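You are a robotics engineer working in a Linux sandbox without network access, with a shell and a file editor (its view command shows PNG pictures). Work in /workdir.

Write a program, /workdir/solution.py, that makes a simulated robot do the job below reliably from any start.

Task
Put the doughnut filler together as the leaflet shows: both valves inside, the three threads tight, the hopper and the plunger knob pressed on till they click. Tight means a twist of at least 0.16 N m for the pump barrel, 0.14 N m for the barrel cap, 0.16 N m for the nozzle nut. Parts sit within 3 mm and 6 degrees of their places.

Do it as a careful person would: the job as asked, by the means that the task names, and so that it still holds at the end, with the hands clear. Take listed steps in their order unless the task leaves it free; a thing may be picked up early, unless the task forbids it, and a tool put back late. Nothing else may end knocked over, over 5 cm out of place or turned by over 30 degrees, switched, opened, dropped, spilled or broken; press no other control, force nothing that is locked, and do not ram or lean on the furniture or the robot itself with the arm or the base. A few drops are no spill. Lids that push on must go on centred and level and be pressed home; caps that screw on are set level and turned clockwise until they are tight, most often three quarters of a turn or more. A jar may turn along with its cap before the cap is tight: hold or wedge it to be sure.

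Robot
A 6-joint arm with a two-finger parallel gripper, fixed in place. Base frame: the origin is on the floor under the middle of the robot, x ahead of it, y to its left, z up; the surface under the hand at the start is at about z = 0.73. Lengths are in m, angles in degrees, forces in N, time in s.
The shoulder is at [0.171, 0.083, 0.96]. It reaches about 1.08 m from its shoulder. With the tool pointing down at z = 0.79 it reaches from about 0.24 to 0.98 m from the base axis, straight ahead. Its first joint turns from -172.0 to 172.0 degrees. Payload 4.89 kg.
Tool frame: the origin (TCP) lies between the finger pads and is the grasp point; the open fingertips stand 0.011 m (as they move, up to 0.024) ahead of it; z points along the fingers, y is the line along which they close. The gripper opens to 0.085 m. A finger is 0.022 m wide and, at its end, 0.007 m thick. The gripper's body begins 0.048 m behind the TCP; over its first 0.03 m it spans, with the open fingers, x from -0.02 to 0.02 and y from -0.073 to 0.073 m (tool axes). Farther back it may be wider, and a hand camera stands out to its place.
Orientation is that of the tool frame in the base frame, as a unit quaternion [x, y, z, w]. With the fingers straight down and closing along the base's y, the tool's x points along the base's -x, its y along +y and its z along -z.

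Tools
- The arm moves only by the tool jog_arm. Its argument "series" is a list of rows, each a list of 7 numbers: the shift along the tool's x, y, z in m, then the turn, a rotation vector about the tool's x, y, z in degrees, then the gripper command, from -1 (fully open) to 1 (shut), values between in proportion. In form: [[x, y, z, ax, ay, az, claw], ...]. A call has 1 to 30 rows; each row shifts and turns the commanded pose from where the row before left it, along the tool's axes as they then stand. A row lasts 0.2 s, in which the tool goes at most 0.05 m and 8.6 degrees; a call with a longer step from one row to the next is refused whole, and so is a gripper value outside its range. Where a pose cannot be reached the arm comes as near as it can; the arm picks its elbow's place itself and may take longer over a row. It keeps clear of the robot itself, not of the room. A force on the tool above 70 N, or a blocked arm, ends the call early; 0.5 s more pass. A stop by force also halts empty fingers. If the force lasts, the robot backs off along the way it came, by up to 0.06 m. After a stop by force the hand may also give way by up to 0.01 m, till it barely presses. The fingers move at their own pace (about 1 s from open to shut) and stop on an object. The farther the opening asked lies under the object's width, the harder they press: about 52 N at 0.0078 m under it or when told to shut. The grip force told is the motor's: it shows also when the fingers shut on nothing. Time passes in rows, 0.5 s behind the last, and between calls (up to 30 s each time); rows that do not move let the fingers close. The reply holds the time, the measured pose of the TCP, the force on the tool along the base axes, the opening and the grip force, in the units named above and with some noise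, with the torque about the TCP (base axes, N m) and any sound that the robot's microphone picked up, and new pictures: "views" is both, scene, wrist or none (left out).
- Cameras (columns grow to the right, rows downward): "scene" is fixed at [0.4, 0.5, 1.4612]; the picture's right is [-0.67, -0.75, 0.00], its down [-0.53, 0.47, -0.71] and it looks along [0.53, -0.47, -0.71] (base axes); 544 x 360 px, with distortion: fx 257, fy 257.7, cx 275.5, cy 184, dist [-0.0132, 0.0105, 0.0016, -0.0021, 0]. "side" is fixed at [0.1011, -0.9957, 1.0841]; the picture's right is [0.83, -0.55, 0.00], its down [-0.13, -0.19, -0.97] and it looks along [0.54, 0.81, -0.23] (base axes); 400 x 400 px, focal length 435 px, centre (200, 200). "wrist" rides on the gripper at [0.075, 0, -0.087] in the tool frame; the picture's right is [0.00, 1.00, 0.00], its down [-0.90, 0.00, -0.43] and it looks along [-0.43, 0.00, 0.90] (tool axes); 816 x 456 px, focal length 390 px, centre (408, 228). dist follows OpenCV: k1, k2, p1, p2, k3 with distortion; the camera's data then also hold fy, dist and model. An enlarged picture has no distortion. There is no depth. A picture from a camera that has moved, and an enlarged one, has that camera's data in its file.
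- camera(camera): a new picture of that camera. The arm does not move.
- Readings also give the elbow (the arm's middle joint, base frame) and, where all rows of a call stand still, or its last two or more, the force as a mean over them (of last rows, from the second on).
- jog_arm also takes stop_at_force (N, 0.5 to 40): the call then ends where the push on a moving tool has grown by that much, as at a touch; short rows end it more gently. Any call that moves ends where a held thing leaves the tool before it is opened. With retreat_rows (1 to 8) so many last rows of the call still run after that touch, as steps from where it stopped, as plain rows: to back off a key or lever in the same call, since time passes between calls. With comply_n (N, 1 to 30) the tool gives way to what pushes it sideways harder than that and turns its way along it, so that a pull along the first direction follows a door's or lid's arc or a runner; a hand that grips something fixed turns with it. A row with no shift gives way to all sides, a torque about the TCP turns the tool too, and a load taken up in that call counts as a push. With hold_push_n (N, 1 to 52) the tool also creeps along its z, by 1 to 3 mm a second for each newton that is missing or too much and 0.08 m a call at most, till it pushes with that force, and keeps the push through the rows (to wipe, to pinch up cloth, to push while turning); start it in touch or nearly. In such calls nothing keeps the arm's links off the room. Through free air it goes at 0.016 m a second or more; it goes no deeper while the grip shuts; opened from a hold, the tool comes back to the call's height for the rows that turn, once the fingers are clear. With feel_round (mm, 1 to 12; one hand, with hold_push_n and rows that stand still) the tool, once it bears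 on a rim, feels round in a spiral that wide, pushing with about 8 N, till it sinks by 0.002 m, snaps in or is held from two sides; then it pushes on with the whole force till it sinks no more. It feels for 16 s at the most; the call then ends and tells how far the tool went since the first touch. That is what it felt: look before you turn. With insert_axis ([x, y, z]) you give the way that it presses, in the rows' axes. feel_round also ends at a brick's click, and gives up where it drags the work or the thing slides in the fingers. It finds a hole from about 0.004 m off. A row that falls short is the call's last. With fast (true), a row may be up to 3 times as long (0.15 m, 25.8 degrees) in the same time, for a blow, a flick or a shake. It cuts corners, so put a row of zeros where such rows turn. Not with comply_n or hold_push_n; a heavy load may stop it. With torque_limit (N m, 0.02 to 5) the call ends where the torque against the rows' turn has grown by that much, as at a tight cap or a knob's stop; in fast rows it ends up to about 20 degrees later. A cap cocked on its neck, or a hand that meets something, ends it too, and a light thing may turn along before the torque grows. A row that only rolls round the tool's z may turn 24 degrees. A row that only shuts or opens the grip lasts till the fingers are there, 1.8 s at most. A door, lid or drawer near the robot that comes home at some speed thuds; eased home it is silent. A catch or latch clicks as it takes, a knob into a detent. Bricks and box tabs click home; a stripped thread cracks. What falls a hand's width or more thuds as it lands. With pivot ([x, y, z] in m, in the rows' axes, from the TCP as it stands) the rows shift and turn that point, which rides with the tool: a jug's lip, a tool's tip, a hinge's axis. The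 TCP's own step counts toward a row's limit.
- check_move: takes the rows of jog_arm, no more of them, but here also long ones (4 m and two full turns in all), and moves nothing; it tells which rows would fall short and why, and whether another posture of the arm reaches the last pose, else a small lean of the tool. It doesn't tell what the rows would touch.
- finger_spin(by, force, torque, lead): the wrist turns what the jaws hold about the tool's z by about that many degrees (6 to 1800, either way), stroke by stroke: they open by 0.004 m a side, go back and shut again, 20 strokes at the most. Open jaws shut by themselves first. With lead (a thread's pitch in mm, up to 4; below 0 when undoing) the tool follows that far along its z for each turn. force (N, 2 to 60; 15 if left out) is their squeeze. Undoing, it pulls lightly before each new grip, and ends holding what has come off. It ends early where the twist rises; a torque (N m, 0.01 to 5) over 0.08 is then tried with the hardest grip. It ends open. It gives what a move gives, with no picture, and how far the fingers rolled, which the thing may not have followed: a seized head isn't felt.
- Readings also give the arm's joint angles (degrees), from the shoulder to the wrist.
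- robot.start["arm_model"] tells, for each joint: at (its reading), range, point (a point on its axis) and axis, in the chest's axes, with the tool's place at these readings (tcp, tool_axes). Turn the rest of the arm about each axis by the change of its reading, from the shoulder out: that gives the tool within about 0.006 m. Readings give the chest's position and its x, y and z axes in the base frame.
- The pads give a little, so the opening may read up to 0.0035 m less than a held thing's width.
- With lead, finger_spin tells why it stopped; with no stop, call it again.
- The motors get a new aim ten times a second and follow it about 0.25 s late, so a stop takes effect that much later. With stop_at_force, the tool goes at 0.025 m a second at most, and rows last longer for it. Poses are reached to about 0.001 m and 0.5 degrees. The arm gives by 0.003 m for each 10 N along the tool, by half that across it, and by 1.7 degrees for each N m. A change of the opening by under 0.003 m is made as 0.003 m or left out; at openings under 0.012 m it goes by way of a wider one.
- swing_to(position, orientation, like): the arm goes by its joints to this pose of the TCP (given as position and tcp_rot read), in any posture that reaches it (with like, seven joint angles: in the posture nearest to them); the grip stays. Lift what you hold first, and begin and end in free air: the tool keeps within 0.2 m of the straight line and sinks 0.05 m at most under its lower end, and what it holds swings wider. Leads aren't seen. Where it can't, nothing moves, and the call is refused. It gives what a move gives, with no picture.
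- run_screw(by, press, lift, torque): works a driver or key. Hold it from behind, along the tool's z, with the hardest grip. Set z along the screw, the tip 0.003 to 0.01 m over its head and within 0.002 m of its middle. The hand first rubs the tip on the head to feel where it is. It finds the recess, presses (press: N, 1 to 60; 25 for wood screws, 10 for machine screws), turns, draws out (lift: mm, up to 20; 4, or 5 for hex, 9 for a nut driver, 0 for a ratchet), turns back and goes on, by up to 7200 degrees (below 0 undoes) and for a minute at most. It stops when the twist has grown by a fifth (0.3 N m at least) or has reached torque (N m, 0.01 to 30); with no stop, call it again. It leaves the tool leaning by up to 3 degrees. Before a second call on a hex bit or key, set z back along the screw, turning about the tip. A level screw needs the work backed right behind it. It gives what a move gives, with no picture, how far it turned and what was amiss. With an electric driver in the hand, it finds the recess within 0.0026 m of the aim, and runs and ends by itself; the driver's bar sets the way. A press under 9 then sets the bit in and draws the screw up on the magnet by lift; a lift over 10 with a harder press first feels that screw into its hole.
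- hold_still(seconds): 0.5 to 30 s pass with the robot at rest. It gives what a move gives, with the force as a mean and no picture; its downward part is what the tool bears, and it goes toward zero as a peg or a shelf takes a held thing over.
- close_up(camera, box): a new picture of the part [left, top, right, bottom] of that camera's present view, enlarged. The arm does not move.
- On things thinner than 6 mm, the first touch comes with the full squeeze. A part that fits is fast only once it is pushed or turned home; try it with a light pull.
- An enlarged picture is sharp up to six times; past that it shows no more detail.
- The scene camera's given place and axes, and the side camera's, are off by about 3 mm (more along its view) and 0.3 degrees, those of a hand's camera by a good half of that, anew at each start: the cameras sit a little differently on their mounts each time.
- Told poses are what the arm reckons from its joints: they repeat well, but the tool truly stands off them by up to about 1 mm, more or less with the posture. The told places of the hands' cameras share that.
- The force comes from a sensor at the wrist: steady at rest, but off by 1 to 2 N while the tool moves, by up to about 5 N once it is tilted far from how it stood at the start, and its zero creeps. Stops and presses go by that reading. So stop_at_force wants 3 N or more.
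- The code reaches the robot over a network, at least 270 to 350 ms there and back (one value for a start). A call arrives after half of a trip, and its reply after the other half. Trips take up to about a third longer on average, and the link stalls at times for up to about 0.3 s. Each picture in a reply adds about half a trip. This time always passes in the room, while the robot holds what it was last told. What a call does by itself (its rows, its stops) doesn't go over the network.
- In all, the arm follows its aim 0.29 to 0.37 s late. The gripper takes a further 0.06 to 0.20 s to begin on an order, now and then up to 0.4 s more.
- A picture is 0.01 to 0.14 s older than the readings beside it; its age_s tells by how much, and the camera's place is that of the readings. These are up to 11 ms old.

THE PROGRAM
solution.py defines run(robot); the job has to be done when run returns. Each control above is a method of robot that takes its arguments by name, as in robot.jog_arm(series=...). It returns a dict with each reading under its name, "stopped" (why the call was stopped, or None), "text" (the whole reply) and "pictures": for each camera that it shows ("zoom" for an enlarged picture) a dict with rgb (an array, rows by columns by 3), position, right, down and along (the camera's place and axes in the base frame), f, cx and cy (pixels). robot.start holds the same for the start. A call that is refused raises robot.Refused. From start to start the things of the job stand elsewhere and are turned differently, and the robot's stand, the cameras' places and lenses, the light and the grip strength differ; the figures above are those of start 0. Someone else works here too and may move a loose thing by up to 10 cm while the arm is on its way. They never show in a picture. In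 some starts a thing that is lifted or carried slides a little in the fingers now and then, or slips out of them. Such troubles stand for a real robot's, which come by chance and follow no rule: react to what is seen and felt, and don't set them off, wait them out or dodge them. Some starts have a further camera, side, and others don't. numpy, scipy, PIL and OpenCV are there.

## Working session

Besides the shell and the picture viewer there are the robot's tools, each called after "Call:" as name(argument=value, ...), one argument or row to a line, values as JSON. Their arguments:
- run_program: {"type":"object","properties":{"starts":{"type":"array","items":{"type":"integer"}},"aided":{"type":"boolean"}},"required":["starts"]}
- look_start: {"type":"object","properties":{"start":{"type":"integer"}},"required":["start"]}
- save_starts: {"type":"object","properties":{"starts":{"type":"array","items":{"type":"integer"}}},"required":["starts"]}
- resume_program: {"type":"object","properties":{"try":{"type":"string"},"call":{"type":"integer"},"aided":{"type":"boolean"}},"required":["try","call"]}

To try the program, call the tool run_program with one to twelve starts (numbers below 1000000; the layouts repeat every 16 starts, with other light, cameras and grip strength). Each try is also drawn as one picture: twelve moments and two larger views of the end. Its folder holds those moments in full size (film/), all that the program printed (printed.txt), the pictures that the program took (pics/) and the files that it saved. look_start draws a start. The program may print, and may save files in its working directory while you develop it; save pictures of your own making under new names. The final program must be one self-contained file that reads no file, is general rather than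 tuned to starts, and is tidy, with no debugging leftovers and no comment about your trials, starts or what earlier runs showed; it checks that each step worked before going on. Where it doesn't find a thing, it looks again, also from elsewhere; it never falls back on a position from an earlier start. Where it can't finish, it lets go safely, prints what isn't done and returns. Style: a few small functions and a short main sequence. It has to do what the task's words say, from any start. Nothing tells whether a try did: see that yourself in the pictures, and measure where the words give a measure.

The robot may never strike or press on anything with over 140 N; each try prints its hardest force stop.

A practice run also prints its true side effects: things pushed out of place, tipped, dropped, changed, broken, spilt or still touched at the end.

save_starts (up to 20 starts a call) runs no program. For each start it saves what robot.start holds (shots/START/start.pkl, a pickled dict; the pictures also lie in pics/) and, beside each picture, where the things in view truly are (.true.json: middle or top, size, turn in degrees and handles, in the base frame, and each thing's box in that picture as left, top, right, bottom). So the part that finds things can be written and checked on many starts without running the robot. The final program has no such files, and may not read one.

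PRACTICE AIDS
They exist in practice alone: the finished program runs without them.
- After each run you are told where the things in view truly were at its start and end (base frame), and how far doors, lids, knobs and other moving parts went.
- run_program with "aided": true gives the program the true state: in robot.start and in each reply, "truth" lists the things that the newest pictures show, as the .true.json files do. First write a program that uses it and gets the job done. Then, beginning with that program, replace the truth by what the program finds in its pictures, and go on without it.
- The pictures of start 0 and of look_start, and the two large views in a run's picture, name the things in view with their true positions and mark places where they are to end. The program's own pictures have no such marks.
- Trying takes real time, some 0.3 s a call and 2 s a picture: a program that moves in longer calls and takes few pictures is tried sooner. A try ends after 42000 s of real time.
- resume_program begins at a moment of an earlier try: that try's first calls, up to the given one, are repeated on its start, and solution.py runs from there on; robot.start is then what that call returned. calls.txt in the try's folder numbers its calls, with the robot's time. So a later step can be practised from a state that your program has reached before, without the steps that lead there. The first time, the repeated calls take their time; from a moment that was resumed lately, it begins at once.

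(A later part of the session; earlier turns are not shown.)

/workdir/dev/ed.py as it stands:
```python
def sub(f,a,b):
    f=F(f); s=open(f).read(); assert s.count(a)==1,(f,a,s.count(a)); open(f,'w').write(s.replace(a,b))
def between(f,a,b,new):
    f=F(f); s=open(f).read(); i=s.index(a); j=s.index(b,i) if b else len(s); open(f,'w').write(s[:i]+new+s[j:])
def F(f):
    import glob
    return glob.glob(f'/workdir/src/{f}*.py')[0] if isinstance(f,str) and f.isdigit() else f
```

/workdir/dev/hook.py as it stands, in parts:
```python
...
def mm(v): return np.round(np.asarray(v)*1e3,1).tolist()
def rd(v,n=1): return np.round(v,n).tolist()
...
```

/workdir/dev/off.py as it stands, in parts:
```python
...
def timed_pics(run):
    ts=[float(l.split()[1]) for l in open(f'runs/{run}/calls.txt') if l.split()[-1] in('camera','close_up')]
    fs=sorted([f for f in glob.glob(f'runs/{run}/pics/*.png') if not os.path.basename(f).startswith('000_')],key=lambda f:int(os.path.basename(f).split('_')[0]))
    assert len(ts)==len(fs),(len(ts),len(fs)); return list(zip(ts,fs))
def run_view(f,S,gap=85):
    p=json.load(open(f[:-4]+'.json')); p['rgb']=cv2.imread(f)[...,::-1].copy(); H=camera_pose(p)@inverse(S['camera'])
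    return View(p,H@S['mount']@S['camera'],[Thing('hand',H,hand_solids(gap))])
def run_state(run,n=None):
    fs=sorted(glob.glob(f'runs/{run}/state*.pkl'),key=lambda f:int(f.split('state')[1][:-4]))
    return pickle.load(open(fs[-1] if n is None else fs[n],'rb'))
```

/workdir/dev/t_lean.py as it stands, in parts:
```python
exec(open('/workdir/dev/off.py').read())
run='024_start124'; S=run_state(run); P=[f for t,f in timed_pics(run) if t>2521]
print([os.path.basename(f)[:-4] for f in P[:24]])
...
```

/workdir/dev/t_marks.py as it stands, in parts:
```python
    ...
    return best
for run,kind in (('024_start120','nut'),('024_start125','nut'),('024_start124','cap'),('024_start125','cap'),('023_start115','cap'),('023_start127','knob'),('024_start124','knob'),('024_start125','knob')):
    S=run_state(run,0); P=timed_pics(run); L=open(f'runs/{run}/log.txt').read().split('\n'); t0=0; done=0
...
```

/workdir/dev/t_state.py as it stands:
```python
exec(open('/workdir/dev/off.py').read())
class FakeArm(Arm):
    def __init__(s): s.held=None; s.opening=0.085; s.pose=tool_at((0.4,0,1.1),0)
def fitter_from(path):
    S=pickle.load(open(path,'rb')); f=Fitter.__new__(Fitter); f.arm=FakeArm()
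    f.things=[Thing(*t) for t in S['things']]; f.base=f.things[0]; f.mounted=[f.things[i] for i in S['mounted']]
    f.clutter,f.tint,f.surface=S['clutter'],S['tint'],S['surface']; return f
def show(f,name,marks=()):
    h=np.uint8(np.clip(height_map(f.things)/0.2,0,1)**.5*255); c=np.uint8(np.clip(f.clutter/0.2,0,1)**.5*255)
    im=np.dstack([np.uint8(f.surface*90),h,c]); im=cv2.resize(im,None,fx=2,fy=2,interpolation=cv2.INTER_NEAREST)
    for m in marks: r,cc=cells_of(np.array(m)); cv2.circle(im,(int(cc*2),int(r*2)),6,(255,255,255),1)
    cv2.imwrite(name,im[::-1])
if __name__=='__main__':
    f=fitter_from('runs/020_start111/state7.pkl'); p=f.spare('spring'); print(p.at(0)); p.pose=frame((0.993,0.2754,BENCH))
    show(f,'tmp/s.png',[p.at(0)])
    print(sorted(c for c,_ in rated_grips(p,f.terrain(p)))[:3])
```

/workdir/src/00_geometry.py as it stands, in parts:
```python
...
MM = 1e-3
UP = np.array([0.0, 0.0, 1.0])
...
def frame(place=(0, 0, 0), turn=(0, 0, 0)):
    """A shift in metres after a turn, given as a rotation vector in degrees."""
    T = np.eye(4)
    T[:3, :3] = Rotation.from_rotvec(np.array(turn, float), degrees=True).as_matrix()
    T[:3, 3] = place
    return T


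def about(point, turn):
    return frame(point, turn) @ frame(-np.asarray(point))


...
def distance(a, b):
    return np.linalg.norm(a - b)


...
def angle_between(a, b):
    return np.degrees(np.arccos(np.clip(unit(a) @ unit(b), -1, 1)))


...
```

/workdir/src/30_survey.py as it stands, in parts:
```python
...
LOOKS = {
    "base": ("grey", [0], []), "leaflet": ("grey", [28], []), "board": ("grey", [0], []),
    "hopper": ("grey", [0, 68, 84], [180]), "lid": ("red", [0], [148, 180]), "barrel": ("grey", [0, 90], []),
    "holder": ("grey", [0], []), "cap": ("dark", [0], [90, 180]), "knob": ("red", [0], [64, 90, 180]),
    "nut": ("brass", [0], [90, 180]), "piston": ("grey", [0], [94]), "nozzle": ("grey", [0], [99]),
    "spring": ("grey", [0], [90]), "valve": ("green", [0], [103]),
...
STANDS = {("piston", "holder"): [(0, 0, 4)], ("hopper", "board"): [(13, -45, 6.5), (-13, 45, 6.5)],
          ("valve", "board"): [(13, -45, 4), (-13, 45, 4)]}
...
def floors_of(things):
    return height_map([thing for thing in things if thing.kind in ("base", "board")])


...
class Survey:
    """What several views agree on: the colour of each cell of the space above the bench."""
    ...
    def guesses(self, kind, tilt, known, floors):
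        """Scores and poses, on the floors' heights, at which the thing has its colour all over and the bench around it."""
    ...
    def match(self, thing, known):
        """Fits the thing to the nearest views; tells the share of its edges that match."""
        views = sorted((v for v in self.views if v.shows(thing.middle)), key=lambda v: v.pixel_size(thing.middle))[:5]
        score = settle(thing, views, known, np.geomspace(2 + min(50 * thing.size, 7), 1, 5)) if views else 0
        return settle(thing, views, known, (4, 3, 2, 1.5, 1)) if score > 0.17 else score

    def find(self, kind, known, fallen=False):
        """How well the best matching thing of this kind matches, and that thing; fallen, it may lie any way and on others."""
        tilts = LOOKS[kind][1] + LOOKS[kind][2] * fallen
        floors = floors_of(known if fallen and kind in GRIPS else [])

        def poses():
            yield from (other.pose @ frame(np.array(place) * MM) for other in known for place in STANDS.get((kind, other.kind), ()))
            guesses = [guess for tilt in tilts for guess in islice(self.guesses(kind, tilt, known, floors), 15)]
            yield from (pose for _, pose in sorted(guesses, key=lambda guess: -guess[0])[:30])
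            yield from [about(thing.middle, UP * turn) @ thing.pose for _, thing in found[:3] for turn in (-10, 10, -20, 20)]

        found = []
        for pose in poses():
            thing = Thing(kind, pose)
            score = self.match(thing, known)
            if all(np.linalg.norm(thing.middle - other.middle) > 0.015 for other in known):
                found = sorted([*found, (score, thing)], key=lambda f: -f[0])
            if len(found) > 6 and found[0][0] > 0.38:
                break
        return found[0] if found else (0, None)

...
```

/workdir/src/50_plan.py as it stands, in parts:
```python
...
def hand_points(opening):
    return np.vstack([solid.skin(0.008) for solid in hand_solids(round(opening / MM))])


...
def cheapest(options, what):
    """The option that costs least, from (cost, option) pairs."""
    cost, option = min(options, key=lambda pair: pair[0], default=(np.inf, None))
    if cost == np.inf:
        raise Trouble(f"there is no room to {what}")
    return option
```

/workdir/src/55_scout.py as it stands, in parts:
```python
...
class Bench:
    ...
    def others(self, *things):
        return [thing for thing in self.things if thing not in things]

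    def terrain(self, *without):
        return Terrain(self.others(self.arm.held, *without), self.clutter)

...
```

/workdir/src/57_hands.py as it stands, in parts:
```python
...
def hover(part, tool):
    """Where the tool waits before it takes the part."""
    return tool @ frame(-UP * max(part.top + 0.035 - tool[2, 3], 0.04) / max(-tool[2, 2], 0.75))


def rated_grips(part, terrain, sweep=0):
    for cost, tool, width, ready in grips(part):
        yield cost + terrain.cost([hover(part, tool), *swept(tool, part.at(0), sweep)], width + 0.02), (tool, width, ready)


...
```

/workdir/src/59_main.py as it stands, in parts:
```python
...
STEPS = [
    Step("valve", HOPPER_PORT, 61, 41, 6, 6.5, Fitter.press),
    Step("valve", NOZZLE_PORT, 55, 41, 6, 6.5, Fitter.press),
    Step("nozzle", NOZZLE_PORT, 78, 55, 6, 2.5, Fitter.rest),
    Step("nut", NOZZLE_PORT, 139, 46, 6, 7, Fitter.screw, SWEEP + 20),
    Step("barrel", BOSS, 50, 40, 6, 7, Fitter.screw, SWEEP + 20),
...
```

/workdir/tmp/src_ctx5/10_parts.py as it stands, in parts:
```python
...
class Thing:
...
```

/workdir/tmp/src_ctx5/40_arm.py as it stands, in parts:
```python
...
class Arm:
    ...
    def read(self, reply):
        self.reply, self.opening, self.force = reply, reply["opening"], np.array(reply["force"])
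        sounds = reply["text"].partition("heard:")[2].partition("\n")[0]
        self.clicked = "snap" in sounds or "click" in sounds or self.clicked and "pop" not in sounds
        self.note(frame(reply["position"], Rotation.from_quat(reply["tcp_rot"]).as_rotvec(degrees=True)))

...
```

View /workdir/tmp/c.png

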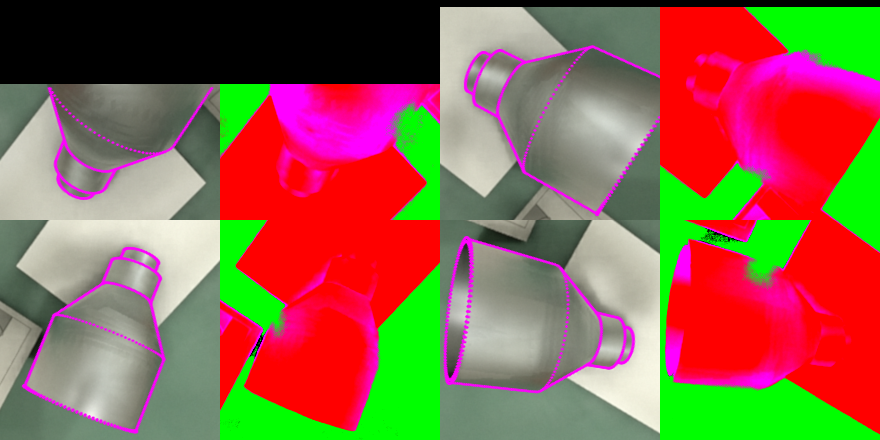

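```bash
cd /workdir && cat > /tmp/e.py <<'EOF'
exec(open('/workdir/dev/ed.py').read())
sub('30','''self.guesses(kind, tilt, known, floors), 15)]
            yield from (pose for _, pose in sorted(guesses, key=lambda guess: -guess[0])[:30])''','''self.guesses(kind, tilt, known, floors), count)]
            yield from (pose for _, pose in sorted(guesses, key=lambda guess: -guess[0])[:2 * count])''')
sub('30','''        tilts = LOOKS[kind][1] + LOOKS[kind][2] * fallen
''','''        tilts, count = (sum(LOOKS[kind][1:], []), 60) if fallen else (LOOKS[kind][1], 15)
''')
EOF
python3 /tmp/e.py && cat > dev/t_lean2.py <<'EOF'
exec(open('/workdir/dev/off.py').read())
def test(run,kind,t0,truth,sl=slice(0,4)):
    S=run_state(run); P=[f for t,f in timed_pics(run) if t>t0 and 'wrist' in f]
    th=[Thing(*t) for t in S['things']]; me=next(t for i,t in enumerate(th) if t.kind==kind and i not in S['mounted']); known=[t for t in th if t is not me]
    sv=Survey([run_view(f,S) for f in P[sl]],S['tint']); t1=time.time(); sc,t=sv.find(kind,known,True)
    print(run,kind,rd(sc,2),mm(t.middle),'err',mm(distance(t.middle,np.array(truth))),rd(angle_between(UP,t.axis)),f'{time.time()-t1:.0f}s',flush=True)
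test('024_start124','hopper',2521,(0.732,0.114,0.785))
test('024_start126','spring',2414,(0.711,-0.237,0.739))
test('024_start126','spring',2414,(0.711,-0.237,0.739),slice(4,7))
test('024_start129','valve',433,(0.65,0.208,0.74))
test('024_start120','nut',492,(0.68,-0.294,0.738))
EOF
python3 dev/t_lean2.py; grep -h -A8 "DROP spring" runs/024_start12[45]/log.txt | grep "find\|confirm\|look_over" | cut -c1-100
```

```text
024_start124 hopper 0.62 [732.7, 114.3, 785.7] err 1.0 63.6 5s
024_start126 spring 0.4 [727.3, -12.3, 756.9] err 226.0 90.7 4s
024_start126 spring 0.38 [666.2, -270.4, 747.7] err 56.5 84.7 3s
024_start129 valve 0.44 [499.2, -162.2, 749.1] err 399.9 100.2 3s
024_start120 nut 0.35 [680.9, -294.0, 738.0] err 0.9 180.0 22s
  find spring 0.61 ([697.3, -369.9, 745.0], 0.0) 4
   fit#97 spring confirm 0.56 moved [0.1, -0.0, -0.0] 0.0 tilt 0.0 z 0.0
  find spring 0.58 ([582.0, -428.6, 745.0], 0.0) 4
   fit#139 spring confirm 0.62 moved [-0.4, 0.3, -0.0] 0.0 tilt 0.0 z -0.0
```

```bash
cd /workdir && cat > dev/t_lean3.py <<'EOF'
exec(open('/workdir/dev/off.py').read())
def test(run,kind,t0,truth,sl=slice(0,4)):
    S=run_state(run); P=[f for t,f in timed_pics(run) if t>t0 and 'wrist' in f]
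    th=[Thing(*t) for t in S['things']]; me=next(t for i,t in enumerate(th) if t.kind==kind and i not in S['mounted']); known=[t for t in th if t is not me]
    sv=Survey([run_view(f,S) for f in P[sl]],S['tint']); out=[]
    G=sorted([g for tilt in sum(LOOKS[kind][1:],[]) for g in islice(sv.guesses(kind,tilt,known,floors_of(known)),60)],key=lambda g:-g[0])[:120]
    for i,(s,p) in enumerate(G):
        t=Thing(kind,p); m=sv.match(t,known); out.append((rd(m,2),i,rd(s,2),int(distance(t.middle,np.array(truth))*1e3),int(angle_between(UP,t.axis))))
    out.sort(reverse=True); print(kind,'best colour',rd(G[0][0],2),'true',[o for o in out if o[3]<12][:3],'false',[o for o in out if o[3]>=12][:4],flush=True)
test('024_start126','spring',2414,(0.711,-0.237,0.739))
test('024_start126','spring',2414,(0.711,-0.237,0.739),slice(4,7))
test('024_start129','valve',433,(0.65,0.208,0.74))
test('024_start120','nut',492,(0.68,-0.294,0.738))
EOF
python3 dev/t_lean3.py
```

```text
spring best colour 0.6000000238418579 true [(0.34, 5, 0.5299999713897705, 1, 94), (0.34, 4, 0.5299999713897705, 1, 85), (0.34, 2, 0.550000011920929, 0, 87)] false [(0.4, 22, 0.4099999964237213, 225, 90), (0.29, 21, 0.4099999964237213, 226, 88), (0.27, 10, 0.4699999988079071, 223, 90), (0.27, 7, 0.47999998927116394, 223, 89)]
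spring best colour 0.5600000023841858 true [(0.37, 1, 0.550000011920929, 0, 88), (0.36, 3, 0.5, 0, 91), (0.35, 7, 0.4300000071525574, 6, 0)] false [(0.46, 85, 0.20000000298023224, 200, 0), (0.43, 22, 0.3499999940395355, 56, 95), (0.38, 49, 0.3199999928474426, 56, 84), (0.38, 29, 0.33000001311302185, 56, 95)]
valve best colour 0.2199999988079071 true [(0.26, 21, 0.10999999940395355, 7, 104), (0.23, 7, 0.1599999964237213, 7, 98), (0.22, 14, 0.14000000059604645, 6, 101)] false [(0.45, 50, 0.07000000029802322, 397, 102), (0.44, 43, 0.07999999821186066, 408, 105), (0.44, 30, 0.09000000357627869, 399, 100), (0.43, 64, 0.05999999865889549, 413, 99)]
nut best colour 0.3700000047683716 true [(0.31, 31, 0.23000000417232513, 4, 179), (0.3, 47, 0.17000000178813934, 6, 0), (0.28, 71, 0.11999999731779099, 6, 179)] false [(0.3, 106, 0.029999999329447746, 413, 179), (0.28, 76, 0.09000000357627869, 393, 0), (0.28, 64, 0.15000000596046448, 392, 0), (0.25, 74, 0.09000000357627869, 387, 179)]
```

```bash
cd /workdir && cat > /tmp/e.py <<'EOF'
exec(open('/workdir/dev/ed.py').read())
between('30','        def poses():','    def clutter','''        def poses():
            yield from ((1, other.pose @ frame(np.array(place) * MM)) for other in known for place in STANDS.get((kind, other.kind), ()))
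            guesses = [guess for tilt in tilts for guess in islice(self.guesses(kind, tilt, known, floors), count)]
            guesses.sort(key=lambda guess: -guess[0])
            yield from ((score / guesses[0][0] if fallen else 1, pose) for score, pose in guesses[:2 * count])
            yield from [(weight, about(t.middle, UP * turn) @ t.pose) for _, t, weight in found[:3] for turn in (-10, 10, -20, 20)]

        found = []
        for weight, pose in poses():
            thing = Thing(kind, pose)
            score = weight * self.match(thing, known)
            if all(distance(thing.middle, other.middle) > 0.015 for other in known):
                found = sorted([*found, (score, thing, weight)], key=lambda f: -f[0])
            if len(found) > 6 and found[0][0] > 0.38:
                break
        return found[0][:2] if found else (0, None)

''')
EOF
python3 /tmp/e.py && python3 dev/t_lean2.py && cat > dev/t_hover.py <<'EOF'
exec(open('/workdir/dev/t_state.py').read().split("if __name__")[0])
for d in sorted(glob.glob('runs/02[03]_start*'))+sorted(glob.glob('runs/019_start*')):
    out=[]
    for n,step in enumerate(STEPS):
        if not os.path.exists(f'{d}/state{n}.pkl'): break
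        f=fitter_from(f'{d}/state{n}.pkl'); part=next((t for t in f.others(*f.mounted) if t.kind==step.kind),None)
        if part is None: continue
        ter=f.terrain(part)
        try: tool,w,r=cheapest(rated_grips(part,ter),'')
        except Trouble: continue
        room=ter.room(hover(part,tool),hand_points(0.085),ter.near)
        if room<0.01: out.append(f'{part.kind} {room*1e3:.0f}')
    if out: print(d[5:],out,flush=True)
EOF
python3 dev/t_hover.py
```

```text
024_start124 hopper 0.48 [732.7, 114.3, 785.7] err 1.0 63.6 5s
024_start126 spring 0.35 [712.0, -237.8, 738.3] err 1.5 85.2 15s
024_start126 spring 0.36 [710.8, -237.5, 738.8] err 0.6 88.3 14s
024_start129 valve 0.26 [496.0, -165.1, 749.1] err 403.7 103.7 6s
024_start120 nut 0.22 [680.9, -294.0, 738.0] err 0.9 180.0 21s
```

```bash
cd /workdir && ls && wc -l src/* && cat mk.sh
```

```text
dev
mk.sh
pics
runs
shots
solution.py
src
start0
tmp
  168 src/00_geometry.py
   72 src/10_parts.py
  146 src/20_vision.py
  215 src/30_survey.py
  137 src/40_arm.py
   47 src/50_plan.py
  156 src/55_scout.py
  306 src/57_hands.py
   70 src/59_main.py
 1317 total
#!/bin/bash
# usage: mk.sh [dev files...]  -> solution.py
cd /workdir; cat src/[0-5]*.py "$@" > solution.py; python3 -c "exec(open('solution.py').read())"
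```

```bash
cd /workdir && cat src/57_hands.py src/59_main.py
```

```text
# ---------------------------------------------------------------- taking, carrying and fitting parts

# The fingers' middle line crosses the part's axis at height, or passes it at side, and ends inset beyond (mm).
Grip = namedtuple("Grip", "height width leans side inset", defaults=((0, 10, 20), 0, 7))
GRIPS = {"valve": Grip(30, 12), "nozzle": Grip(54, 7.6), "nut": Grip(13, 41.8, (-30,)), "barrel": Grip(64, 38),
         "piston": Grip(104, 9.8), "cap": Grip(11, 48), "spring": Grip(22, 17.2), "knob": Grip(24, 39.4),
         "hopper": Grip(127, 5, (20, 35, 45), 44.5, 12), "lid": Grip(28, 25.2)}
LYING_GRIPS = {**GRIPS, "nozzle": Grip(15, 24.4), "barrel": Grip(52, 38, inset=10), "piston": Grip(55, 9.8),
               "spring": Grip(17, 17.2), "hopper": Grip(20, 42, inset=10)}
SWEEP, PITCH, TWIST = 120, 2 * MM, 0.25


def grips(part):
    """Ways to take a part: a cost, the tool's pose, the width between the pads, and whether it can be fitted like that."""
    ways = [(GRIPS[part.kind], lean, True) for lean in GRIPS[part.kind].leans if part.upright or part.kind == "hopper"]
    if part.upright:
        ways += [(GRIPS[part.kind], lean, False) for lean in (40, 55) if part.kind != "hopper"]
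    else:
        leans = (40, 50, -55) * (part.kind != "hopper") + (75, -75, 90, -90, 110, -110, 130)
        ways += [(LYING_GRIPS[part.kind], lean, False) for lean in leans]
    floor = max(BENCH, part.skin(0.004)[:, 2].min())
    for grip, lean, ready in ways:
        tip = fingertip(grip.width * MM)
        corners = Box((-11, 11), (-grip.width / 2 - 17, grip.width / 2 + 17), (tip / MM, tip / MM)).corners
        spins, rolls = (range(0, 360, 10), [0]) if abs(part.axis[2]) > 0.97 else ([bearing(-lean * part.pose[2, :2])], (0, -15, 15))
        for spin, roll, side in product(spins, rolls, {grip.side, -grip.side}):
            tool = part.pose @ tool_at(UP * grip.height * MM, spin + roll, lean) @ frame((0, side * MM, grip.inset * MM - tip))
            cost = min(abs(lean), 60) / 25 + (2 + angle_between(tool[:3, 2], -UP) / 20) * (abs(lean) > 60)
            lift = max(0, floor + 3 * MM - apply(tool, corners)[:, 2].min())
            if not roll or lift < grip.inset * MM / 2:
                yield cost + 2 * bool(roll or part.upright and not ready), raised(tool, lift), grip.width * MM, ready


def hover(part, tool):
    """Where the tool waits before it takes the part."""
    return tool @ frame(-UP * max(part.top + 0.035 - tool[2, 3], 0.04) / max(-tool[2, 2], 0.75))


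def rated_grips(part, terrain, sweep=0):
    for cost, tool, width, ready in grips(part):
        yield cost + terrain.cost([hover(part, tool), *swept(tool, part.at(0), sweep)], width + 0.02), (tool, width, ready)


def rests(kind, spot, terrain):
    """Ways for a part to rest at a spot, with their costs: best upright, else so that it is easily taken again."""
    for tilt in sum(LOOKS[kind][1:], []):
        for yaw in range(0, 360, 20):
            pose = frame(spot - UP * BENCH, UP * yaw) @ resting(kind, tilt)
            cost = tilt and tilt / 5 + 2 * min(cost for cost, _ in rated_grips(Thing(kind, pose), terrain))
            yield from ((cost, pose @ frame(turn=UP * spin)) for spin in (0, 180))


def swept(pose, point, sweep):
    return [about(point, -UP * turn) @ pose for turn in range(0, sweep + 1, 20)]


class Fitter(Bench):
    def grasp(self, part, sweep=0):
        """Closes the fingers on a part, where they have room to turn it by sweep; tells if it can be fitted like that."""
        arm, terrain = self.arm, self.terrain(part, *self.on_axis(part.at(0)))
        tool, width, ready = cheapest(rated_grips(part, terrain, sweep), f"take the {part.kind}")
        arm.fingers(0.085)
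        before, view = part.pose, self.view_from(hover(part, tool), part.middle, part.size + 0.09)
        if settle(part, [view], self.others(part), (4, 2.5, 1.5, 0.8, 0.4, 0.3)) < SEEN:
            raise Trouble(f"the {part.kind} is not where it was")
        tool = part.pose @ inverse(before) @ tool
        arm.fingers(width + 0.02)
        arm.aim(hover(part, tool) @ frame(UP * 0.01))
        self.zero = arm.load(part.at(0))
        if arm.move(tool, step=0.005, stop_at_force=5):
            raise Trouble(f"the fingers met something on the way to the {part.kind}")
        arm.fingers(0)
        if not arm.gripping or abs(arm.opening - width) > 3.5 * MM:
            raise Trouble(f"the fingers missed the {part.kind}")
        arm.hold(part)
        self.fit_held(arm.look(part.middle, part.size + 0.07), pinned=part.kind != "hopper")
        return ready

    def fit_held(self, view, pinned):
        """Fits the held part; pinned, it has only shifted sideways."""
        arm, part = self.arm, self.arm.held
        axes = frame(arm.pose[:3, 3], (0, 0, bearing(arm.pose[:3, 1]) - 90)) @ frame(-UP * 0.01)
        play, reaches = ((1, 1, 0.02, 0.02, 0.02, 0.02), (1.5, 0.8, 0.4, 0.3)) if pinned else ((2, 1, 3, 1, 5, 1), (5, 3, 1.5, 0.8, 0.4, 0.3))
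        score = fit(part, [view], self.others(part), axes, play, reaches)
        arm.hold(part)
        return score

    def check_held(self, view):
        """Makes sure that the part is still in the fingers, and notes how it has slid."""
        arm, part, before = self.arm, self.arm.held, self.arm.held.pose
        if not arm.gripping:
            raise Trouble(f"the {part.kind} slipped out")
        if self.fit_held(view, pinned=True) < SURE or distance(part.at(0), before[:3, 3]) > 0.5 * MM or part.kind == "hopper":
            part.pose = before
            if self.fit_held(view, pinned=False) < SEEN:
                raise Trouble(f"the {part.kind} has shifted in the fingers")

    def look_over(self, part):
        if self.confirm(part, self.others(part)) < SEEN:
            raise Trouble(f"the {part.kind} is not where it was")

    def take_up(self, part):
        ready = self.grasp(part)
        self.arm.move(raised(self.arm.pose, 0.03), step=0.01)
        self.check_held(self.arm.look(part.middle, part.size + 0.07))
        return ready

    def fetch(self, part):
        """Takes up a part so that it can be fitted; one that lies is first turned round or stood up."""
        for attempt in range(4):
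            if attempt or not part.upright:
                self.look_over(part)
            if self.take_up(part):
                return
            self.set_down()
        raise Trouble(f"the {part.kind} cannot be stood up")

    def hemmed_in(self, part):
        """Whether the finished pump would leave the hand no room to take the part."""
        terrain = Terrain([*self.others(part), Thing("pump", self.base.pose)], self.clutter)
        return min(cost for cost, _ in rated_grips(part, terrain)) > 7

    def bring(self, seats, depth, sweep=0):
        """Brings the held part over that one of the (cost, pose) seats, depth under their entry, that suits the hand best."""
        arm, part, terrain = self.arm, self.arm.held, self.terrain(*self.on_axis(seats[0][1][:3, 3]))
        poses = lambda seat: [raised(arm.holding(seat), depth + 0.02), *swept(raised(arm.holding(seat), 0.004), seat[:3, 3], sweep)]
        seat = cheapest(((cost + terrain.cost(poses(seat), arm.opening + 0.014), seat) for cost, seat in seats), f"set the {part.kind} down")
        self.travel(poses(seat)[0], 0.018)
        view = arm.look((part.middle + seat[:3, 3] + UP * depth) / 2, part.size + 0.09)
        self.check_held(view)
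        return seat, view

    def lower(self, seat, depth, force):
        """Lowers the held part toward the seat till it bears."""
        arm = self.arm
        arm.aim(raised(arm.holding(seat), depth + 0.004))
        self.zero = arm.load(seat[:3, 3])
        arm.move(raised(arm.pose, -depth - 0.012), step=0.002, stop_at_force=force)

    def set_down(self):
        part = self.arm.held
        seats = [(cost + far, pose) for far, spot in self.free_spots(part) for cost, pose in rests(part.kind, spot, self.terrain())]
        seat = self.bring(seats, 0.004)[0]
        self.lower(seat, 0.004, 5)
        self.release()
        part.pose = seat

    def release(self):
        """Takes the load off, lets go and draws the fingers back."""
        arm, part = self.arm, self.arm.held
        arm.relax(self.zero)
        arm.fingers(arm.opening + 0.014)
        arm.held = None
        depth = part.top - arm.pose[2, 3] + 0.045
        arm.move(arm.pose @ frame(-UP * np.clip(depth, 0.03, 0.07)), step=0.015)

    def let_go(self):
        """Leaves whatever is in the fingers standing on the bench, and gets the hand clear."""
        arm = self.arm
        arm.stay(6)
        if arm.held and arm.gripping:
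            with suppress(Trouble):
                return self.set_down()
        arm.fingers(arm.opening + 0.02)
        arm.held = None
        arm.move(arm.pose @ frame(-UP * 0.05), step=0.015)

    def on_axis(self, point):
        return [thing for thing in self.mounted if distance(thing.at(0)[:2], point[:2]) < 0.01]

    def gap(self, part, step):
        """How far the part is above its seat, in mm."""
        return (part.at(0) - self.base.at(step.seat, step.x))[2] / MM

    def insert(self, step):
        """Lowers the held part on to its place."""
        arm, part, depth = self.arm, self.arm.held, (step.entry - step.seat) * MM
        place = lambda height: self.base.at(height, step.x)
        for _ in range(2):
            seat, view = self.bring([(0, frame(place(step.seat), UP * yaw)) for yaw in range(0, 360, 10)], depth, step.sweep)
            if not self.follow_base([view], place(step.entry), (0.6, 0.6, 0.6, 0.02, 0.02, 0.3), (1.5, 0.8, 0.4)):
                raise Trouble("the base is not where it was")
            entry = place(step.entry)
            mate = max(self.on_axis(entry), key=lambda thing: thing.top, default=None)
            if mate and mate.kind != "valve":
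                fit(mate, [view], self.others(mate), frame(entry), (1, 1, 0.02, 0.1, 0.1, 0.02))
                entry = mate.at((entry - mate.at(0))[2] / MM)
            self.lower(frame(entry - UP * depth, turn_of(seat)), depth, step.force)
            for _ in range(3):
                if self.gap(part, step) <= step.slack:
                    return
                arm.push(step.force + 4, feel_round=3)
            if self.gap(part, step) <= step.slack:
                return
            arm.move(raised(arm.pose, entry[2] + 0.012 - part.at(0)[2]), step=0.01)
        raise Trouble(f"the {part.kind} does not go in")

    def rest(self, part, step):
        self.release()
        return True

    def press(self, part, step):
        """Presses the part down, harder and harder, until it is home and sinks no more."""
        if not self.arm.held:
            self.grasp(part)
        self.arm.push(12)
        for force in (20, 28, 36):
            before = self.gap(part, step)
            self.arm.push(force)
            if before - 0.6 < self.gap(part, step) < 0.8:
                break
        return self.rest(part, step)

    def press_till_click(self):
        for force in range(12, 53, 8):
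            if not self.arm.clicked:
                self.arm.push(force)

    def snap(self, part, step):
        if not self.arm.held:
            self.grasp(part)
        self.press_till_click()
        self.release()
        return self.arm.clicked

    def snap_by_rim(self, part, step):
        """Lets go of the hopper, dips the half-open fingers into it and presses on its rim with their knuckles."""
        arm, terrain, rim = self.arm, self.terrain(part), self.base.at(step.seat + 131, step.x)
        if arm.held:
            self.release()
        arm.fingers(0.04)
        dips = [tool_at(rim - UP * 0.02, yaw) for yaw in range(0, 360, 10)]
        above = raised(cheapest(((terrain.cost([dip], 0.04), dip) for dip in dips), "press the hopper"), 0.055)
        self.travel(above)
        arm.aim(above)
        arm.move(raised(above, -0.07), step=0.003, stop_at_force=5)
        self.press_till_click()
        arm.aim(raised(above, 0.01))
        return arm.clicked

    def cover(self, part, step):
        """Presses the lid on, and the hopper home again if that has come loose meanwhile."""
        if not self.arm.held:
            self.grasp(part)
        self.press_till_click()
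        return self.press(part, step) and self.arm.clicked

    def screw(self, part, step):
        """Turns the part clockwise, stroke by stroke; tells whether it got tight."""
        if not self.arm.held:
            self.grasp(part, step.sweep)
        arm, axis, start, tight = self.arm, part.at(0), self.arm.pose, False
        for _ in range(12):
            for _ in range(SWEEP // 30):
                arm.relax(self.zero, 4)
                if stopped := arm.turn(axis, 30, 3, PITCH, torque_limit=0.2):
                    break
            if tight := stopped and self.tighten(axis):
                break
            start = raised(start, np.clip(arm.pose[2, 3] - start[2, 3], -PITCH * SWEEP / 360, 0))
            self.regrip(axis, start)
        self.release()
        return tight

    def regrip(self, axis, pose=None):
        """Opens the fingers, turns the hand back to the pose if one is given, and grips again without strain."""
        arm, part = self.arm, self.arm.held
        arm.fingers(arm.opening + 0.012)
        arm.held = None
        if pose is not None:
            arm.turn(axis, turn_of(arm.pose @ inverse(pose))[2], 8)
            arm.aim(pose)
        self.zero = arm.load(axis, 3)
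        arm.fingers(0)
        if not arm.gripping:
            raise Trouble(f"the fingers lost the {part.kind}")
        arm.hold(part)

    def tighten(self, axis):
        """Turns on in small steps, pressing so that the base stays put; tells whether the twist got high enough."""
        self.regrip(axis)
        self.arm.relax(self.zero, 10)
        for _ in range(25):
            self.arm.turn(axis, 0.7, 1)
            if (self.arm.load(axis, 2) - self.zero)[5] > TWIST:
                return True
        return False

    def check(self, part, step):
        """Looks at the step's place from two sides; tells whether the part stands there, home or not."""
        seat = lambda gap: Thing(part.kind, self.base.pose @ frame(np.array([step.x, 0, step.seat + gap]) * MM))
        near = distance(part.at(0)[:2], seat(0).at(0)[:2]) < 0.03
        views = self.inspect(seat(0))
        if not self.follow_base(views, seat(0).middle, (4, 4, 0.02, 0.02, 0.02, 3), (5, 3, 1.5, 0.8, 0.4)):
            self.find_again(self.base)
            views = self.inspect(seat(0))
        guesses = [seat(gap) for gap in np.arange(0, step.slack + 2, 5)]
        scores = [fit(g, views, self.others(part), frame(g.middle), (1, 1, 3, 1.5, 1.5, 0.02), (2, 1.2, 0.8, 0.4, 0.3)) for g in guesses]
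        best = guesses[np.argmax(scores)]
        centred = distance(best.at(0)[:2], seat(0).at(0)[:2]) < 3 * MM
        there = near and centred and max(scores) > SURE and has_colour(best, views, self.tint)
        if there:
            part.pose = best.pose
        return there


# ---------------------------------------------------------------- the job

# Heights of the part's foot over the bench (mm): where it meets its mate and where it ends. Lowered with force (N),
# it may still be slack (mm) above its seat. That is taken up by fix, which turns the hand by up to sweep.
Step = namedtuple("Step", "kind x entry seat force slack fix sweep", defaults=[0])
STEPS = [
    Step("valve", HOPPER_PORT, 61, 41, 6, 6.5, Fitter.press),
    Step("valve", NOZZLE_PORT, 55, 41, 6, 6.5, Fitter.press),
    Step("nozzle", NOZZLE_PORT, 78, 55, 6, 2.5, Fitter.rest),
    Step("nut", NOZZLE_PORT, 139, 46, 6, 7, Fitter.screw, SWEEP + 20),
    Step("barrel", BOSS, 50, 40, 6, 7, Fitter.screw, SWEEP + 20),
    Step("piston", BOSS, 115, 50, 20, 60, Fitter.press),
    Step("cap", BOSS, 165, 105, 6, 6, Fitter.screw, SWEEP + 20),
    Step("spring", BOSS, 165, 121, 4, 2.5, Fitter.rest),
    Step("knob", BOSS, 165, 153, 6, 10, Fitter.snap),
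    Step("hopper", HOPPER_PORT, 61, 50.5, 6, 7, Fitter.snap_by_rim),
    Step("lid", HOPPER_PORT, 181.5, 174.3, 6, 5, Fitter.cover),
]


def make_room(fitter, part):
    """Moves a part off beforehand if it couldn't be taken later."""
    for _ in range(4):
        if not fitter.hemmed_in(part):
            return
        try:
            fitter.look_over(part)
            fitter.take_up(part)
            fitter.set_down()
        except Trouble as trouble:
            print(f"{part.kind}: {trouble}")
            fitter.let_go()
            fitter.find_again(part)


def mount(fitter, step):
    """Fits one part and checks it; after a mishap it finds the part again and goes on from there."""
    part, placed = fitter.spare(step.kind), False
    for _ in range(8):
        try:
            if not placed or step.fix is Fitter.rest:
                fitter.fetch(part)
                fitter.arm.clicked &= step.fix is Fitter.cover
                fitter.insert(step)
            fixed = step.fix(fitter, part, step)
        except Trouble as trouble:
            print(f"{step.kind}: {trouble}")
            fitter.let_go()
            fixed = False
        placed = fitter.check(part, step)
        if not placed:
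            fitter.find_again(part)
        elif fixed and fitter.gap(part, step) < 2.7 and angle_between(part.axis, UP) < 4:
            fitter.mounted.append(part)
            return
    raise Trouble(f"the {step.kind} could not be fitted")


def run(robot):
    fitter = Fitter(robot)
    try:
        fitter.take_stock([*list(LOOKS)[1:], "valve"])
        make_room(fitter, fitter.spare("hopper"))
        for step in STEPS:
            mount(fitter, step)
    except (Trouble, robot.Refused) as trouble:
        fitter.let_go()
        print(f"Stopped: {trouble}. Not done:", ", ".join(step.kind for step in STEPS[len(fitter.mounted):]))
```

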